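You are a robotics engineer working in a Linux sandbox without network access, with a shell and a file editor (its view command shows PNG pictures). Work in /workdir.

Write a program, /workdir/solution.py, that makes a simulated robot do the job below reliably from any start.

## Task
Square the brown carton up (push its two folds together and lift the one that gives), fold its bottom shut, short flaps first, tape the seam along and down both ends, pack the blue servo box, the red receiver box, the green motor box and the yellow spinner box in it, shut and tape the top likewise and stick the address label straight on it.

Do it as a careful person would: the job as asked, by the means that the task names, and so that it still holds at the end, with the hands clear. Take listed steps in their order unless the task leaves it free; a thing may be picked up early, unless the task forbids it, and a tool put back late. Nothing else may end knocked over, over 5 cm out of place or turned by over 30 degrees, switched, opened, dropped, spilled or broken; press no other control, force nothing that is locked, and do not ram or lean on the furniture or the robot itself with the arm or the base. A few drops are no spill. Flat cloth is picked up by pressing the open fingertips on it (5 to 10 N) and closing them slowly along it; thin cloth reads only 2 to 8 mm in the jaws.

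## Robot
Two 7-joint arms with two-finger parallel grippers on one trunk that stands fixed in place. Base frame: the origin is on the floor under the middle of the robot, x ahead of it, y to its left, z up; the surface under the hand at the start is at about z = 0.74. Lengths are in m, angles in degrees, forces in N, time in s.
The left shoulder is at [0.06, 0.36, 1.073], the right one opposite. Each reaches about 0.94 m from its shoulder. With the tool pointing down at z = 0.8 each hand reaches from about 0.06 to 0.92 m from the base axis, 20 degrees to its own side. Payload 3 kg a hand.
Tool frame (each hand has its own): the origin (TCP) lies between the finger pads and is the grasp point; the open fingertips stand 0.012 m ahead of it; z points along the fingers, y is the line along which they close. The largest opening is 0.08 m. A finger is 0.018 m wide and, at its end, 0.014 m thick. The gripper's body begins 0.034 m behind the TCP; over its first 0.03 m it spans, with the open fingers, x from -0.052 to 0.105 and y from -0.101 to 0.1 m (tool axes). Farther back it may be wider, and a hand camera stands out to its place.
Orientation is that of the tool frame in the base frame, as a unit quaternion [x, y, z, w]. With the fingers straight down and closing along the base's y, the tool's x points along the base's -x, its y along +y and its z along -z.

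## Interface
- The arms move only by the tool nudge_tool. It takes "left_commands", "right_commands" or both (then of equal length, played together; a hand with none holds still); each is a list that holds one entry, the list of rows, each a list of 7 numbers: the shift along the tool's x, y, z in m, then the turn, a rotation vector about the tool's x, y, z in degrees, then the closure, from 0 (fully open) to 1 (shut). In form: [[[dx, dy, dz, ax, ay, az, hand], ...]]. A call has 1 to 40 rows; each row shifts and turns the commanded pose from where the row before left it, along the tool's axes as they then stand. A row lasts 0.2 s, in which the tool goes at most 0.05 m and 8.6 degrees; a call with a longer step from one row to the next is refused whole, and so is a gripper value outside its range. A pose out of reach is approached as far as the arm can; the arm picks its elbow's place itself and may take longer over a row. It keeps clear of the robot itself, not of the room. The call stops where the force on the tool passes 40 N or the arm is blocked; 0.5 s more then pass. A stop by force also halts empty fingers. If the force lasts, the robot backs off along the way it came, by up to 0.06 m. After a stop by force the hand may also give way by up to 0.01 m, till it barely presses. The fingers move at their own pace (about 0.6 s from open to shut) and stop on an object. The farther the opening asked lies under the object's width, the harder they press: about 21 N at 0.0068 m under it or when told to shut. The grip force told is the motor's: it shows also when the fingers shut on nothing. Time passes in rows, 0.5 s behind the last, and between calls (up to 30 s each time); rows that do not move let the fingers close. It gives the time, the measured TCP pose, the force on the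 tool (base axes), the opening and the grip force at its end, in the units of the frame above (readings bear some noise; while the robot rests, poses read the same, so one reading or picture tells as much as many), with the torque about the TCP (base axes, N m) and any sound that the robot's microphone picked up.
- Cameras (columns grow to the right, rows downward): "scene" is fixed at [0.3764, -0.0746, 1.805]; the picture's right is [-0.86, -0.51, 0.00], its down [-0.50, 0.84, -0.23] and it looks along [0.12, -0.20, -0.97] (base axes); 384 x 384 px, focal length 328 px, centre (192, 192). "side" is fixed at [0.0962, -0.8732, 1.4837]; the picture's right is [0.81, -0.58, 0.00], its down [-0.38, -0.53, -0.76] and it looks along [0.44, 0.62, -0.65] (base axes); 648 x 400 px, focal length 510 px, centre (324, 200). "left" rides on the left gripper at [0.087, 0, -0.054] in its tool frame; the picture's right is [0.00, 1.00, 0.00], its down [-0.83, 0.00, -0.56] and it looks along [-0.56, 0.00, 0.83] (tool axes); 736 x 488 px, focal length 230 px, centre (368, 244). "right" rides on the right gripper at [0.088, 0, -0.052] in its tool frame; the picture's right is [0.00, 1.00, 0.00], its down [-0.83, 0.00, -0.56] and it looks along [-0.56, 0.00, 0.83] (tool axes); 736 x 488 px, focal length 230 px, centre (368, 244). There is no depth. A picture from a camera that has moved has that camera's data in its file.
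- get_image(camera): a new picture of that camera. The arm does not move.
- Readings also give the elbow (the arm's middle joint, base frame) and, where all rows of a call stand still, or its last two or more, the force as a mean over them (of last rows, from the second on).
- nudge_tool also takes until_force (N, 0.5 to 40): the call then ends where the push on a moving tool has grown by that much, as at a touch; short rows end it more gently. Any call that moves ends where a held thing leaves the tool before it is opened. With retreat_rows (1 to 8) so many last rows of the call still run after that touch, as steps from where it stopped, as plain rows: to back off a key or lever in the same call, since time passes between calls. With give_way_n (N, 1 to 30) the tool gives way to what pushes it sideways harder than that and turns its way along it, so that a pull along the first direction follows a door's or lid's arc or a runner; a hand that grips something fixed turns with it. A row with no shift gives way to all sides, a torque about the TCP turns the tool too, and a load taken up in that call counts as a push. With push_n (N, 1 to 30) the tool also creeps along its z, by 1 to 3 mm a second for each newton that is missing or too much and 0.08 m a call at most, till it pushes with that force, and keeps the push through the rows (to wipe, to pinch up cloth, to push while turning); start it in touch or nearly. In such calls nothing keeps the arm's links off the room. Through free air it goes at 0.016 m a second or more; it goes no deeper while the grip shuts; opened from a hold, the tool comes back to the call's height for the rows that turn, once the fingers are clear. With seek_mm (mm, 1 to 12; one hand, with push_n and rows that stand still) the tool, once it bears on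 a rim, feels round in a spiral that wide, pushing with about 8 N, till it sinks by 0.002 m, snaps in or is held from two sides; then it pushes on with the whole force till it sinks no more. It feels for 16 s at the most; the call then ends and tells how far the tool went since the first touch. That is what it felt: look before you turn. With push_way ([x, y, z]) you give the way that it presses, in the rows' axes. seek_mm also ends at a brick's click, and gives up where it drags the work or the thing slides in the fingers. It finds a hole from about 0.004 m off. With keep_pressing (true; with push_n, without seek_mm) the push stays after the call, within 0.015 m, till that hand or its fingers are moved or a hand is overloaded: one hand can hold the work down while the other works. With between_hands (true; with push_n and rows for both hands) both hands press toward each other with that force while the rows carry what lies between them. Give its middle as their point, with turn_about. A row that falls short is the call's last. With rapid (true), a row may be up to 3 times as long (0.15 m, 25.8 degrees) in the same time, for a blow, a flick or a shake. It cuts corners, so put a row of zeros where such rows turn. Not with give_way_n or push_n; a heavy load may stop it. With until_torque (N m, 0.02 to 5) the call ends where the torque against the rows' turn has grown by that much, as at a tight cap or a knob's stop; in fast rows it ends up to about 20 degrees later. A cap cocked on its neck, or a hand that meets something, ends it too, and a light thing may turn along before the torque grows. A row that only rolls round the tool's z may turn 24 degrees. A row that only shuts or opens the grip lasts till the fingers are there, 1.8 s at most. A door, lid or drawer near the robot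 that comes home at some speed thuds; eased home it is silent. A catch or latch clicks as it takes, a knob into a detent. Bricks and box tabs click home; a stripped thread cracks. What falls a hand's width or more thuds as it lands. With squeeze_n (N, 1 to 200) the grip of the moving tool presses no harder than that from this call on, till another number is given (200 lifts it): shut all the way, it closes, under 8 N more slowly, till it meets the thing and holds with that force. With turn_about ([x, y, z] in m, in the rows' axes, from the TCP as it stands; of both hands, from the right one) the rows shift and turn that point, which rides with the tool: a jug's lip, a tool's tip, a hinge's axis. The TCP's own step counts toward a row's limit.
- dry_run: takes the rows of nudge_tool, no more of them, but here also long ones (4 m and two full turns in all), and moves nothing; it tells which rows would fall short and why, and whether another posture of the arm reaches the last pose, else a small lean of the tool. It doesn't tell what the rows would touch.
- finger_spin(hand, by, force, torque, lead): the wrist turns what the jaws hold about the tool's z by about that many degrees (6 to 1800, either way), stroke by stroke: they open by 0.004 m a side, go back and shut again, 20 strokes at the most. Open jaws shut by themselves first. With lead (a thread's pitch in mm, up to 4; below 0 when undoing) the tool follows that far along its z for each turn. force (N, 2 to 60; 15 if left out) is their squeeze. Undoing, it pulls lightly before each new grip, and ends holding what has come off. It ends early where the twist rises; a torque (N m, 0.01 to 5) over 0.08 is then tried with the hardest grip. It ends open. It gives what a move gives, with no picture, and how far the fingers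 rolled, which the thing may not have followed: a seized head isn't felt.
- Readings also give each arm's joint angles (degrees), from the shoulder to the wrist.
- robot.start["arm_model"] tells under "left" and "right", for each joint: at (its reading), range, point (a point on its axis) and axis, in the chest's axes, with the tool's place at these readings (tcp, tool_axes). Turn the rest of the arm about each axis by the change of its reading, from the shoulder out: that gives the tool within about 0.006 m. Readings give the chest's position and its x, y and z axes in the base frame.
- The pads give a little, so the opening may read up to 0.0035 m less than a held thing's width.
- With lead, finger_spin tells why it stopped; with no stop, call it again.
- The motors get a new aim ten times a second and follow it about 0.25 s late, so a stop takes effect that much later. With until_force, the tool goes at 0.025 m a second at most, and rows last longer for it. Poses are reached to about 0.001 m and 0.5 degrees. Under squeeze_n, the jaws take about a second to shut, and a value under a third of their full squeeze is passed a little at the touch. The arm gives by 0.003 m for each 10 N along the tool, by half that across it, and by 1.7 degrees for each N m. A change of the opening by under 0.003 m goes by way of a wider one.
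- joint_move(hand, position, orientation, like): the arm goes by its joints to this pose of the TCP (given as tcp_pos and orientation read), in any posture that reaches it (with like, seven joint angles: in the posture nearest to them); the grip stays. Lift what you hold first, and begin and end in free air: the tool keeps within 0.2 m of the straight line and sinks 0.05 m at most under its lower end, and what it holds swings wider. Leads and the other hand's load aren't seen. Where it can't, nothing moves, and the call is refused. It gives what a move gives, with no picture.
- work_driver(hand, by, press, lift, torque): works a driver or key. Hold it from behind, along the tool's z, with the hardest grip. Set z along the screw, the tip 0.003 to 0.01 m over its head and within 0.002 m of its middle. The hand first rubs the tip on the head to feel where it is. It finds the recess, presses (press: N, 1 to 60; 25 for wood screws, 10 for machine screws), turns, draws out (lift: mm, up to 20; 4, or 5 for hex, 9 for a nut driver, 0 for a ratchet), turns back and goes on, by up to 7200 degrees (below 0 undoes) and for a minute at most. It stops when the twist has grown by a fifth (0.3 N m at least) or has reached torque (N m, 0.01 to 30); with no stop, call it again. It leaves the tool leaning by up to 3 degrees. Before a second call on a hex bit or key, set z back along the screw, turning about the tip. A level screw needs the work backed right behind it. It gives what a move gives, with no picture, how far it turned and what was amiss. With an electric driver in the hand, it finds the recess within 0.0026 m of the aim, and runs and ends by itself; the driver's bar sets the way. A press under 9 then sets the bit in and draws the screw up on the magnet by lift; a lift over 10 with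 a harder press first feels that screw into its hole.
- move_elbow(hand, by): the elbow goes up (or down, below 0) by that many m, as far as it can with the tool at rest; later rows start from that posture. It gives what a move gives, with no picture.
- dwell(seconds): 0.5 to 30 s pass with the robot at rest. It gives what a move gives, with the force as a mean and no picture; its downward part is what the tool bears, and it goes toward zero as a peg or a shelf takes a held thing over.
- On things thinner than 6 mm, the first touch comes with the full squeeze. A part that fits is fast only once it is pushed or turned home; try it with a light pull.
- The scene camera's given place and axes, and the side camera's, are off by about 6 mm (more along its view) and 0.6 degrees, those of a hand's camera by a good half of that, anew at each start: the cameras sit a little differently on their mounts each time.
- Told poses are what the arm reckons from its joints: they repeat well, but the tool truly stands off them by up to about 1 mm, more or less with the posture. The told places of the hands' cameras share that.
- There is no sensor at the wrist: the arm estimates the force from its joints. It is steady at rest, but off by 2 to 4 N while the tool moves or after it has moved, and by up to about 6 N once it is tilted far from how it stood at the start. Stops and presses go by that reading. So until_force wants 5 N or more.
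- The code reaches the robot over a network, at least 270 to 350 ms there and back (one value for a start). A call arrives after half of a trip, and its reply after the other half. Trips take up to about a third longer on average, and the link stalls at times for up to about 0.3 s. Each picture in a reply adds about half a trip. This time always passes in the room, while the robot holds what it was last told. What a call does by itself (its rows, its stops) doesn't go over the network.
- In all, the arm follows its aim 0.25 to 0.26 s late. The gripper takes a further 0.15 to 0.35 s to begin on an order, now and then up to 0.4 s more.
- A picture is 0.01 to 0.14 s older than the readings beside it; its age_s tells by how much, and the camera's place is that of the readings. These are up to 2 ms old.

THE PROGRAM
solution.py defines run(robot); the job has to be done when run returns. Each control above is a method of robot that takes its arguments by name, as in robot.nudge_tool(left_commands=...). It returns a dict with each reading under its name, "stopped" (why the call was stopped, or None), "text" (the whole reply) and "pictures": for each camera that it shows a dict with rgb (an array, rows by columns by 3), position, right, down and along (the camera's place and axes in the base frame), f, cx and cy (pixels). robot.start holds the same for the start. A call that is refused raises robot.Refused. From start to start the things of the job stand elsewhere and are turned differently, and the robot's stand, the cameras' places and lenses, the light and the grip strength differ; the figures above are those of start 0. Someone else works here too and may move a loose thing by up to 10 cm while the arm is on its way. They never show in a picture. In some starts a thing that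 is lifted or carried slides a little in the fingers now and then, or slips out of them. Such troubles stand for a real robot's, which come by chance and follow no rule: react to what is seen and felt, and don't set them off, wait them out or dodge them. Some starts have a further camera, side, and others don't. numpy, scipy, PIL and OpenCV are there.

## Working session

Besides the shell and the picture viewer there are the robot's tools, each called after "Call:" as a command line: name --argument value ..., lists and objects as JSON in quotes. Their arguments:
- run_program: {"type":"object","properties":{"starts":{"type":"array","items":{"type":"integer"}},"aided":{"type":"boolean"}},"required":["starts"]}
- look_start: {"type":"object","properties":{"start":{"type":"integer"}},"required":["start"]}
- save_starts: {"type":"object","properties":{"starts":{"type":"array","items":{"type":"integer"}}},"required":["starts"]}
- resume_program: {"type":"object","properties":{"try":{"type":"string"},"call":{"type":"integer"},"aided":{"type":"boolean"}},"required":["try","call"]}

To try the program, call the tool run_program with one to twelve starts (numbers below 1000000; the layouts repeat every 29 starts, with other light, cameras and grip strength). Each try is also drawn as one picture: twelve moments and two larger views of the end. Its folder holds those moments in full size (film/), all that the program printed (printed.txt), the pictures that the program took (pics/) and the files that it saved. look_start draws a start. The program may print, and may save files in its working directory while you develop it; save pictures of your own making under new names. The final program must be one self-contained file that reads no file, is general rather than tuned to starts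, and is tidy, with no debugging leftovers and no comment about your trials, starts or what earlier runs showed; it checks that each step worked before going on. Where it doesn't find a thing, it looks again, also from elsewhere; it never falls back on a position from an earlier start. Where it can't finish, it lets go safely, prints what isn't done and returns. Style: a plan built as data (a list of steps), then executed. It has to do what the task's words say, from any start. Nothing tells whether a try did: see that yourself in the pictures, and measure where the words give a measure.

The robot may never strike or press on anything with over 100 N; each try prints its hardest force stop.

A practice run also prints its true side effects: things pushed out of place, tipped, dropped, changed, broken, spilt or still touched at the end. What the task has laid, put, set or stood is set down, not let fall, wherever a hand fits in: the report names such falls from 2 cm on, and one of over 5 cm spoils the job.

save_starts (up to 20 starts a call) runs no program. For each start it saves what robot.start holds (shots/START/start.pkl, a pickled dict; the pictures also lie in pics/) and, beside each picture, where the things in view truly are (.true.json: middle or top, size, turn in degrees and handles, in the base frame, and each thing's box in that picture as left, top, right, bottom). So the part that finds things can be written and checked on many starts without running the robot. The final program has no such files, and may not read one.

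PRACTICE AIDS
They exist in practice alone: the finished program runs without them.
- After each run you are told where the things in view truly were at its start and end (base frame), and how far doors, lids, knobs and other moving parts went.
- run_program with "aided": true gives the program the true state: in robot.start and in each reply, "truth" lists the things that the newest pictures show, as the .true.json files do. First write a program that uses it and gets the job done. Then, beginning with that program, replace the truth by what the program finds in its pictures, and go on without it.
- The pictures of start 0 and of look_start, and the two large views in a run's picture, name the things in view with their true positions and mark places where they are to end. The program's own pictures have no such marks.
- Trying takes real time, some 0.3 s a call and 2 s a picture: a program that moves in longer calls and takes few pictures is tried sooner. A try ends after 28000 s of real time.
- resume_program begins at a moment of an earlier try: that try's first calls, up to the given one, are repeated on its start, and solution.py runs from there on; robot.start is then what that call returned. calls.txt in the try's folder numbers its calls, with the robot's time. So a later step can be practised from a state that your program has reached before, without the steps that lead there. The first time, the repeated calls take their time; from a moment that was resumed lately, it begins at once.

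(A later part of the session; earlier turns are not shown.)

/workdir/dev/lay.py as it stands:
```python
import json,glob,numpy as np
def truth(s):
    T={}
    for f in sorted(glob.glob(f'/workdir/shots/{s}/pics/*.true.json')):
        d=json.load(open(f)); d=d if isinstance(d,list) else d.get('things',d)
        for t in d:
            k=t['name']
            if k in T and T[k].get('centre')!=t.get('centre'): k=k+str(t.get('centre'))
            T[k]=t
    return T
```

```bash
cd /tmp/w; grep -hE "FIT card" /workdir/runs/074_start*/log.txt /workdir/runs/082_start*/log.txt | awk '{print substr($5,2), $7, $8}' | sort -n | head -14 | tr '\n' ';'; echo; grep -hE "SEE" /workdir/runs/074_start*/log.txt | grep -oE "q0\.[0-9]+.*" | sort | head -8 | tr '\n' ';'; echo; grep -h "out of reach" /workdir/runs/07[0-4]*/log.txt | grep -oE "<.*>" | cut -c1-260 | sort | uniq | head -8; grep -E "SEE" /workdir/runs/074_start30/log.txt | cut -c1-100 | sed -n '8,22p'
```

```text
0.36 -3,1 1.4;0.39 -3,2 -2.7;0.40 -3,-0 0.9;0.42 -3,-0 0.8;0.45 -2,-1 0.3;0.47 -3,4 -1.5;0.48 -2,0 0.3;0.48 2,-1 0.6;0.49 -1,-3 0.5;0.51 -0,-1 -0.4;0.51 1,-2 -0.4;0.51 1,0 0.6;0.51 1,0 0.6;0.52 -0,-4 1.8;
q0.46 err -1.7,1.6 y0.7 true 90,90,90,90;q0.56 err -0.9,1.9 y0.1 true 90,90,52,52;q0.56 err -1.5,3.4 y1.0 true 91,90,90,90;q0.57 err -0.5,1.6 y-0.4 true 90,90,90,90;q0.57 err -0.6,1.5 y-0.8 true 90,90,90,90;q0.57 err -0.6,4.7 y-0.5 true 89 BAD;q0.57 err -0.9,2.0 y0.4 true 90,90,52,52;q0.57 err 0.5,2.7 y-0.6 true 90,90,90,90;
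<left hand out of reach, approached as far as the arm can: row 1 (row 1: joint 5, 6 at its end (1 is at the shoulder); short by 0.016 m and 0.0 degrees)>
<left hand out of reach, approached as far as the arm can: row 2 (row 2: joint 5, 6 at its end (1 is at the shoulder); short by 0.002 m and 5.0 degrees)>
<left hand out of reach, approached as far as the arm can: row 2 (row 2: joint 5, 6 at its end (1 is at the shoulder); short by 0.008 m and 0.0 degrees)>
<left hand out of reach, approached as far as the arm can: row 8 (row 8: joint 5, 6 at its end (1 is at the shoulder); short by 0.001 m and 3.0 degrees)>
<right hand out of reach, approached as far as the arm can: row 20 (row 20: the arm would meet the other arm; short by 0.005 m and 0.0 degrees)>
   SEE 545,-239 y-2.5 a88 sk0 q0.57 err -0.6,4.7 y-0.5 true 89 BAD
   SEE 552,-312 y90.1 a3,-2,0,1 sk-2 q0.68 err -1.4,-1.6 y0.1 true -0,0,0,0
   SEE 552,-311 y90.8 a85,85,0,-0 sk-5 q0.71 err -1.6,2.0 y0.8 true 90,90,0,0
   SEE 562,-313 y-0.2 a85,85,2,-3 sk-4 q0.58 err -1.2,-2.6 y-0.2 true 90,90,0,-0
   SEE 562,-311 y0.1 a81,89,50,60 sk-5 q0.56 err -0.9,1.9 y0.1 true 90,90,52,52
   SEE 562,-310 y0.4 a89,90,52,61 sk-5 q0.57 err -0.9,2.0 y0.4 true 90,90,52,52
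   SEE 558,-310 y1.7 a84,84,84,87 sk-1 q0.46 err -1.7,1.6 y0.7 true 90,90,90,90
   SEE 545,-317 y-0.8 a-0,3,2,-2 sk-2 q0.66 err 0.8,-2.9 y-0.8 true 0,-0,1,1
   SEE 545,-317 y0.3 a-0,3,2,-2 sk-3 q0.66 err 1.1,-2.1 y0.3 true 0,-0,1,1
   SEE 543,-315 y0.1 a-0,2,-66,-69 sk-4 q0.74 err -0.4,0.8 y0.1 true 0,-0,-68,-70
   SEE 540,-305 y0.8 a-38,-10,-66,-69 sk-3 q0.65 err -4.1,1.2 y-0.2 true -41,-9,-68,-70 BAD
   SEE 538,-306 y0.6 a-38,-10,-66,-68 sk-3 q0.66 err -4.6,0.8 y0.6 true -41,-9,-68,-70 BAD
   SEE 538,-306 y0.8 a-38,-10,-66,-68 sk-3 q0.67 err -4.5,0.9 y0.8 true -41,-9,-68,-70 BAD
   SEE 539,-305 y-0.2 a88,88,-67,-68 sk-5 q0.67 err -1.9,1.4 y-0.2 true 91,88,-68,-70
   SEE 538,-309 y-0.1 a87,88,43,38 sk-5 q0.58 err -1.6,-1.8 y-0.1 true 91,88,41,40
```

```bash
cd /workdir; sed -n 1,205p src/p2*.py; sed -n 250,340p src/p2*.py
```

```text
# ---------------------------------------------------------------- seeing

CAMERA_AT, CAMERA_AXES = vec(0.087, 0, -0.053), frame(vec(-0.561, 0, 0.828), Y)


def view(eye, target, azimuth):
    """The hand's pose that aims its camera at the target, the picture's right along the azimuth."""
    R = frame(vec(*target) - eye, vec(cos(azimuth), sin(azimuth), 0)) @ CAMERA_AXES.T
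    return vec(*eye) - R @ CAMERA_AT, R


def facing(x, y, z, target_z):
    """The view from (x, y, z) onto the vertical through the origin, the camera on the hand's far side from it."""
    return view((x, y, z), (0, 0, target_z), math.degrees(math.atan2(-y, -x)) + 90)


def rise(values, low, high):
    return np.clip((values - low) / (high - low), 0, 1)


def log_colours(rgb):
    red, green, blue = np.moveaxis(np.log(rgb + 4), -1, 0)
    return np.stack([red - green, green - blue, (red + green + blue) / 3], -1)


def brown(a, b):
    return (0.53 * a + 0.85 * b) * rise(np.abs(0.85 * a - 0.53 * b), 0.3, 0.15)


def unprinted(image):
    return cv2.morphologyEx(np.ascontiguousarray(image), cv2.MORPH_CLOSE, np.ones((7, 7)))


# How much a colour (red-green, green-blue, light; relative to the table) looks like each thing.
TONES = {
    "card": lambda a, b, light: rise(brown(a, b), 0.07, 0.35) * rise(brown(a, b), 0.8, 0.6),
    "brown": lambda a, b, light: 0.53 * a + 0.85 * b,
    "table": lambda a, b, light: rise(np.abs(brown(a, b) - 0.15), 0.07, 0.13) * rise(light, -0.8, -0.45),
    "blue": lambda a, b, light: rise(np.minimum(-b, 0.1 - a), 0.05, 0.35),
    "red": lambda a, b, light: rise(a - np.abs(b - 0.12), 0.1, 0.6),
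    "green": lambda a, b, light: rise(np.minimum(-a, b + 0.1), 0.05, 0.32),
    "yellow": lambda a, b, light: rise(np.minimum(b - 1.4 * a, b + 2 * a - 0.3), 0.08, 0.4),
    "gun": lambda a, b, light: rise(a + 0.2 * b, 0.27, 0.5),
    "dark": lambda a, b, light: rise(light, -0.25, -0.8) * rise(np.hypot(a, b), 0.3, 0.18),
    "paper": lambda a, b, light: unprinted(rise(light, -0.6, 0.3) * rise(np.hypot(a, b), 0.32, 0.1)),
    "light": lambda a, b, light: light,
    "mat": lambda a, b, light: -a,
}


class Picture:
    """What a hand's camera saw, and from where."""

    def __init__(self, hand, shot, opening, mount):
        self.hand, self.rgb = hand, np.asarray(shot["rgb"], np.float32)
        self.told = vec(*shot["position"]), np.column_stack([shot["right"], shot["down"], shot["along"]])
        self.focal, self.centre = shot["f"], vec(shot["cx"], shot["cy"]) - 0.5
        self.colour, self.tones = None, {}
        self.correct(mount)
        self.free = np.ones(self.rgb.shape[:2], np.uint8)
        fingers = [[(x, side * (opening / 2 + out), z) for x, outs, z in ((0.011, (-0.003, 0.02), 0.015), (0.015, (0, 0.032), -0.034))
                    for out in outs] + [(-0.011, side * (opening / 2 - 0.003), 0.015)] for side in (-1, 1)]
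        for part in fingers + [block((-0.05, -0.12, -0.06), (0.034, 0.12, -0.034))]:
            corners = self.told[0] + (np.array(part) - CAMERA_AT) @ CAMERA_AXES @ self.told[1].T
            cv2.fillConvexPoly(self.free, cv2.convexHull(self.project(corners).astype(np.int32)), 0)

    def correct(self, mount):
        """Apply the camera's offset and turn on its mount, both in its own axes."""
        self.eye, self.axes = self.told[0] + self.told[1] @ mount[:3], self.told[1] @ spin(mount[3:])

    def hide(self, pieces):
        """Leave out what these pieces cover."""
        self.free &= 1 - cv2.dilate(silhouette(self, pieces), np.ones((7, 7)))

    def project(self, points):
        local = (points - self.eye) @ self.axes
        return np.clip(self.centre + self.focal * local[..., :2] / np.maximum(local[..., 2:], 0.005), -5000, 5000)

    def rays(self, pixels):
        rays = np.concatenate([(pixels - self.centre) / self.focal, np.ones(pixels.shape[:-1] + (1,))], -1) @ self.axes.T
        return rays / np.linalg.norm(rays, axis=-1, keepdims=True)

    def table_colours(self):
        """Log colours of the pixels that look at the middle of the table, as (red-green, green-blue, light)."""
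        pixels = self.project(plane(np.arange(0.45, 0.8, 0.006), np.arange(-0.8, 0.0, 0.006), TABLE))
        return log_colours(self.read(self.rgb, pixels)[self.read(self.free, pixels) > 0])

    def balance(self, cast):
        """Take all colours relative to the table's."""
        seen = self.table_colours()
        grey = seen[np.abs(seen[:, :2] - cast).max(axis=1) < 0.05, 2]
        light = np.percentile(grey, 65) if len(grey) > 30 else math.log(180)
        self.colour = log_colours(cv2.GaussianBlur(self.rgb, (0, 0), 0.6)) - np.float32([*cast, light])

    def tone(self, kind):
        if kind not in self.tones:
            self.tones[kind] = np.ascontiguousarray(TONES[kind](*np.moveaxis(self.colour, -1, 0)), np.float32)
        return self.tones[kind]

    @staticmethod
    def read(image, pixels):
        flat = pixels.reshape(-1, 2).astype(np.float32)
        padded = np.pad(flat, ((0, -len(flat) % 1024), (0, 0))).reshape(-1, 1024, 2)
        values = cv2.remap(image, padded, None, cv2.INTER_LINEAR, borderValue=0).reshape(-1, *image.shape[2:])
        return values[:len(flat)].reshape(pixels.shape[:-1] + image.shape[2:])


def plane(xs, ys, z):
    return np.stack(np.broadcast_arrays(xs[:, None], ys[None, :], z), -1)


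def match_features(pictures):
    """Pixels that show the same spot in two pictures: (first, second, its pixels, the other's)."""
    pitch, low, sift = 0.001, vec(0.25, -1.0), cv2.SIFT_create(2500, contrastThreshold=0.02)
    grid, features = plane(np.arange(low[0], 1.1, pitch), np.arange(low[1], 0.45, pitch), TABLE + 0.03), []
    for picture in pictures:
        pixels = picture.project(grid)
        grey = picture.read(picture.rgb.mean(axis=2), pixels).astype(np.uint8)
        usable = (picture.read(picture.free, pixels) > 0) & (np.linalg.norm(grid - picture.eye, axis=-1) < 0.6)
        keys, codes = sift.detectAndCompute(grey, cv2.erode(usable.astype(np.uint8), np.ones((13, 13))))
        spots = np.array([(low[0] + key.pt[1] * pitch, low[1] + key.pt[0] * pitch, TABLE + 0.03) for key in keys])
        features.append((picture.project(spots), codes) if len(keys) > 1 else None)
    matches = []
    for i, j in itertools.combinations(range(len(pictures)), 2):
        if features[i] and features[j]:
            good = [(a.queryIdx, a.trainIdx) for a, b in cv2.BFMatcher().knnMatch(features[i][1], features[j][1], k=2)
                    if a.distance < 0.75 * b.distance]
            if good:
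                first, second = np.array(good).T
                matches.append((pictures[i], pictures[j], features[i][0][first], features[j][0][second]))
    return matches


def calibrate(pictures):
    """How each camera sits on its mount: so that the rays to the same spots meet."""
    matches = match_features(pictures)
    spread = np.tile(vec(0.003, 0.003, 0.003, 0.006, 0.006, 0.006), 2)

    def misses(mounts):
        for picture in pictures:
            picture.correct(mounts.reshape(2, 6)[HANDS.index(picture.hand)])
        gaps = [np.zeros(0)]
        for first, second, here, there in matches:
            across = np.cross(first.rays(here), second.rays(there))
            gaps.append(across @ (second.eye - first.eye) / np.linalg.norm(across, axis=1))
        return np.concatenate(gaps)

    mounts = np.zeros(12)
    for tolerance in (0.005, 0.002, 0.001, 0.0006):
        near = np.abs(misses(mounts)) < 3 * tolerance
        mounts = least_squares(lambda m: np.concatenate([misses(m)[near] / tolerance, m / spread]),
                               mounts, x_scale=spread, loss="soft_l1").x
    return dict(zip(HANDS, mounts.reshape(2, 6)))


def table_cast(pictures):
    """The grey table's colour in these pictures of one camera."""
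    seen = np.vstack([picture.table_colours() for picture in pictures])
    seen = seen[(np.abs(seen[:, :2]).max(axis=1) < 0.25) & (seen[:, 2] > np.percentile(seen[:, 2], 40)), :2]
    cast = np.median(seen, axis=0)
    return np.median(seen[np.abs(seen - cast).max(axis=1) < 0.06], axis=0)


def sample(pictures, kind, points, doubt=0.0):
    """The mean tone that the pictures show at the points."""
    total, count = 0.25 * doubt, doubt + 1e-6
    for picture in pictures:
        pixels = picture.project(points)
        seen = picture.read(picture.free, pixels)
        total, count = total + seen * picture.read(picture.tone(kind), pixels), count + seen
    return total / count


def table_edges(pictures):
    """The x of the table's front edge and the y where the green mat with the cloths begins."""
    xs, ys = np.arange(0.2, 0.6, 0.002), np.arange(-0.2, 0.3, 0.002)
    table = sample(pictures, "table", plane(xs, np.arange(-0.7, -0.1, 0.01), TABLE))
    front = xs[4 + np.argmax(np.median(table[8:] - table[:-8], axis=1))]
    green = sample(pictures, "mat", plane(np.arange(front + 0.03, front + 0.4, 0.01), ys, TABLE))
    return front, ys[4 + np.argmax(np.median(green[:, 8:] - green[:, :-8], axis=0))]


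def leaflet_foot(pictures):
    """The x at which the leaning leaflet stands: there the pictures agree on its drawings."""
    sheet = plane(np.arange(0.01, 0.13, 0.003), np.arange(-0.7, -0.25, 0.003), 0.0) @ turn(Y, -60).T + Z * TABLE

    def agreement(x):
        total, own = 0, 0
        for picture in pictures:
            pixels = picture.project(sheet + X * x)
            light = picture.read(picture.tone("light"), pixels)
            detail = np.clip(light - cv2.blur(light, (7, 7)), -0.2, 0.2)
            detail *= cv2.erode(picture.read(picture.free, pixels), np.ones((7, 7)))
            total, own = total + detail, own + detail ** 2
        return np.mean(total ** 2 - own)

    return max(np.arange(0.7, 1.05, 0.004), key=agreement)


# Shapes: each is a list of convex pieces, given by their corners in the frame of the thing's site.

def box_shape(size, base):
    return [block((-size[0] / 2, -size[1] / 2, base), (size[0] / 2, size[1] / 2, base + size[2]))]


def silhouette(picture, pieces):
    mask = np.zeros(picture.free.shape, np.uint8)
    for piece in pieces:
        cv2.fillConvexPoly(mask, cv2.convexHull(np.round(picture.project(piece) * 16).astype(np.int32)), 1, shift=4)
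    return mask


def overlap(pictures, kind, pieces):
    """Grows with each pixel of the right tone that the pieces cover, and falls with each other one."""
    masks = [silhouette(picture, pieces) & picture.free for picture in pictures]
    return sum((cv2.mean(picture.tone(kind), mask)[0] - 0.5) * cv2.countNonZero(mask) for picture, mask in zip(pictures, masks))


def outline(picture, pieces, reach):
    """Points of the pieces' outline: their weights over the corners, their normals, and how far out the tone ends."""
    corners, spots, first = picture.project(np.vstack(pieces)), [], 0
    for piece in pieces:
        hull = first + cv2.convexHull(corners[first:first + len(piece)].astype(np.float32), returnPoints=False)[:, 0]
        for a, b in zip(hull, np.roll(hull, -1)):
            count = min(int(np.linalg.norm(corners[b] - corners[a]) / 4 + 0.3), 60)
            spots += [(a, b, (k + 0.5) / count) for k in range(count)]
        first += len(piece)
    a, b, share = np.array(spots or [(0, 1, 0.5)]).T
    weights = np.eye(len(corners))[a.astype(int)] * (1 - share[:, None]) + np.eye(len(corners))[b.astype(int)] * share[:, None]
    points, along = weights @ corners, corners[b.astype(int)] - corners[a.astype(int)]
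    normals = along[:, ::-1] * (1, -1) / (np.linalg.norm(along, axis=1, keepdims=True) + 1e-9)
    keep = picture.read(silhouette(picture, pieces), points + 3 * normals) == 0
    for offset in (-reach - 2, reach + 2):
        keep &= picture.read(picture.free, points + offset * normals) > 0
    return weights[keep], normals[keep], points[keep]


def tone_edges(picture, kind, points, normals, reach):
    """How far along each normal the tone falls off, and whether it does so clearly."""
    offsets = np.arange(-reach - 1.5, reach + 1.6, 0.5)
    tone = picture.read(picture.tone(kind), points[:, None] + offsets[:, None] * normals[:, None])
    fall, offsets = tone[:, :-6] - tone[:, 6:], offsets[3:-3]
    peak = np.argmax(fall * (1 - 0.4 * np.abs(offsets) / reach), axis=1)
    near = np.maximum(fall, 0) ** 2 * (np.abs(offsets - offsets[peak, None]) <= 2)
    return near @ offsets / (near.sum(axis=1) + 1e-9), fall[np.arange(len(fall)), peak] > 0.22


def fit(pictures, kind, model, guess, spread, reaches=(12, 8, 5, 4, 3, 3)):
    """Move a model till its outline lies on the tone's edges. Gives its parameters and the share that agrees."""
    values, spread, support = vec(*guess), vec(*spread), 0.0
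    for reach in reaches:
        pieces = model(values)
        shapes = np.array([np.vstack(pieces)] + [np.vstack(model(values + 0.01 * step)) for step in np.diag(spread)])
        slopes, gaps, clear = [np.zeros((0, len(values)))], [np.zeros(0)], [np.zeros(0, bool)]
        for picture in pictures:
            weights, normals, points = outline(picture, pieces, reach)
            if len(points):
                outward = np.sum(weights @ picture.project(shapes) * normals, axis=-1)
                slopes.append((outward[1:] - outward[0]).T / 0.01)
                for found, more in zip((gaps, clear), tone_edges(picture, kind, points, normals, reach)):
                    found.append(more)
        slopes, gaps, clear = np.vstack(slopes), np.concatenate(gaps), np.concatenate(clear)
        step = np.zeros(len(values))
        for _ in range(6):
            trust = slopes.T * clear / (1 + ((gaps - slopes @ step) / (0.3 * reach)) ** 2) ** 2
            step = np.linalg.solve(trust @ slopes + 9 * np.eye(len(values)), trust @ gaps - 9 * (values - guess) / spread)
        values = values + step * spread
        support = np.sum(clear & (np.abs(gaps - slopes @ step) < 1.6)) / max(len(gaps), 20)
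    return values, support


def search(pictures, kind, pieces, yaws, region, count=1):
    """The likeliest sites of a shape within a region (x from, x to, y from, y to)."""
    pitch, border = 0.005, 66
    xs, ys = (np.arange(low - border * pitch, high + border * pitch, pitch) for low, high in (region[:2], region[2:]))
    points = np.vstack([piece.mean(axis=0) + k * (piece - piece.mean(axis=0)) for piece in pieces for k in (0.92, 0.6)]
                       + [piece.mean(axis=0) + 0.92 * ((a + b) / 2 - piece.mean(axis=0))
                          for piece in pieces if len(piece) <= 8 for a, b in itertools.combinations(piece, 2)])
    levels = np.round(points[:, 2], 2)
    maps = {z: sample(pictures, kind, plane(xs, ys, z), doubt=0.5) for z in set(levels)}
    scores = np.zeros((len(yaws), len(xs) - 2 * border, len(ys) - 2 * border))
    for score, yaw in zip(scores, yaws):
        for (i, j), z in zip(np.round((points @ turn(Z, yaw).T)[:, :2] / pitch).astype(int) + border, levels):
            score += maps[z][i:i + score.shape[0], j:j + score.shape[1]]
    sites = []
    for _ in range(count):
        k, i, j = np.unravel_index(np.argmax(scores), scores.shape)
        sites.append(vec(xs[i + border], ys[j + border], yaws[k]))
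        scores[:, max(i - 8, 0):i + 9, max(j - 8, 0):j + 9] = 0
    return sites
```

```bash
cd /tmp/w; cat ld.py | head -40; grep -nE "SEE 558,-310|SEE 540,-305 y0.8" /workdir/runs/074_start30/log.txt | head; grep -B3 -E "SEE 558,-310|SEE 540,-305 y0.8" /workdir/runs/074_start30/log.txt | cut -c1-60
```

```text
from v import *
import pickle,time,sys,os
sys.path.insert(0,'/workdir/dev')
from lay import truth
np.set_printoptions(precision=3,suppress=True,linewidth=160)
GUN={0:(0.632,-0.641,7),4:(0.608,-0.72,32),25:(0.704,-0.701,-2),27:(0.566,-0.613,-5)}
FLAT={4:dict(centre=(0.534,-0.374),yaw=-77)}
def err(a,b,per=360): return np.r_[(a[:2]-b[:2])*1000,wrap(a[2]-b[2],per)]
def load(s):
    S=pickle.load(open(f'/workdir/runs/048_start{s}/survey.pkl','rb'))
    P=[Picture(o['hand'],o['shot'],0.08,np.zeros(6)) for o in S]
    f=f'm{s}.pkl'
    if not os.path.exists(f): pickle.dump(calibrate(P),open(f,'wb'))
    m=pickle.load(open(f,'rb')); P=[Picture(o['hand'],o['shot'],0.08,m[o['hand']]) for o in S]
    for h in HANDS:
        Q=[p for p in P if p.hand==h]
        for p in Q: p.correct(m[h])
        c=table_cast(Q)
        for p in Q: p.balance(c)
    return P,truth(s)
def draw(p,models,free=True):
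    im=p.rgb.astype(np.uint8).copy()
    if free: im[(p.free-cv2.erode(p.free,np.ones((3,3))))>0]=(0,255,255)
    for m in models:
        _,_,pts=outline(p,m,3)
        for u,v in pts: im[int(round(v)),int(round(u))]=(255,0,255)
    return im
def shots(run,keep=lambda s:True):
    import glob
    run=run.replace(':','_start'); d=(glob.glob(f'/workdir/runs/{run}')+glob.glob(f'/workdir/runs/{run}*'))[0]
    D=pickle.load(open(d+'/shots.pkl','rb')); out=[]
    for s in filter(keep,D['shots']):
        sh={**s['shot'],'rgb':cv2.imdecode(s['shot']['rgb'],cv2.IMREAD_COLOR)}
        p=Picture(s['hand'],sh,s['reading'][s['hand']+'_width'],D['mounts'][s['hand']]); p.balance(D['casts'][s['hand']]); p.meta=s; out.append(p)
    return out
def thing(T,name): return next((t for t in T or [] if t['name'].startswith(name)),None)
297:   SEE 558,-310 y1.7 a84,84,84,87 sk-1 q0.46 err -1.7,1.6 y0.7 true 90,90,90,90
369:   SEE 540,-305 y0.8 a-38,-10,-66,-69 sk-3 q0.65 err -4.1,1.2 y-0.2 true -41,-9,-68,-70 BAD
[308] nudge leave_gun:1801 t865 |R 542,-683,927 F0,-0,-0 w56
[309] nudge see_carton:1439 t871 |L 517,-199,1054 F-1,3,0 w8
[312] nudge see_carton:1439 t876 |L 570,-157,1130 F-1,1,1 w8
   SEE 558,-310 y1.7 a84,84,84,87 sk-1 q0.46 err -1.7,1.6 y0
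--
[388] nudge bend_short_flaps:1761 t1090 |R 649,-316,972 F-0,
[389] nudge bend_short_flaps:1762 t1091 |L 542,-232,899 F1,0
[390] nudge see_carton:1439 t1095 |L 483,-203,1050 F-1,1,2 w
   SEE 540,-305 y0.8 a-38,-10,-66,-69 sk-3 q0.65 err -4.1,1.
```

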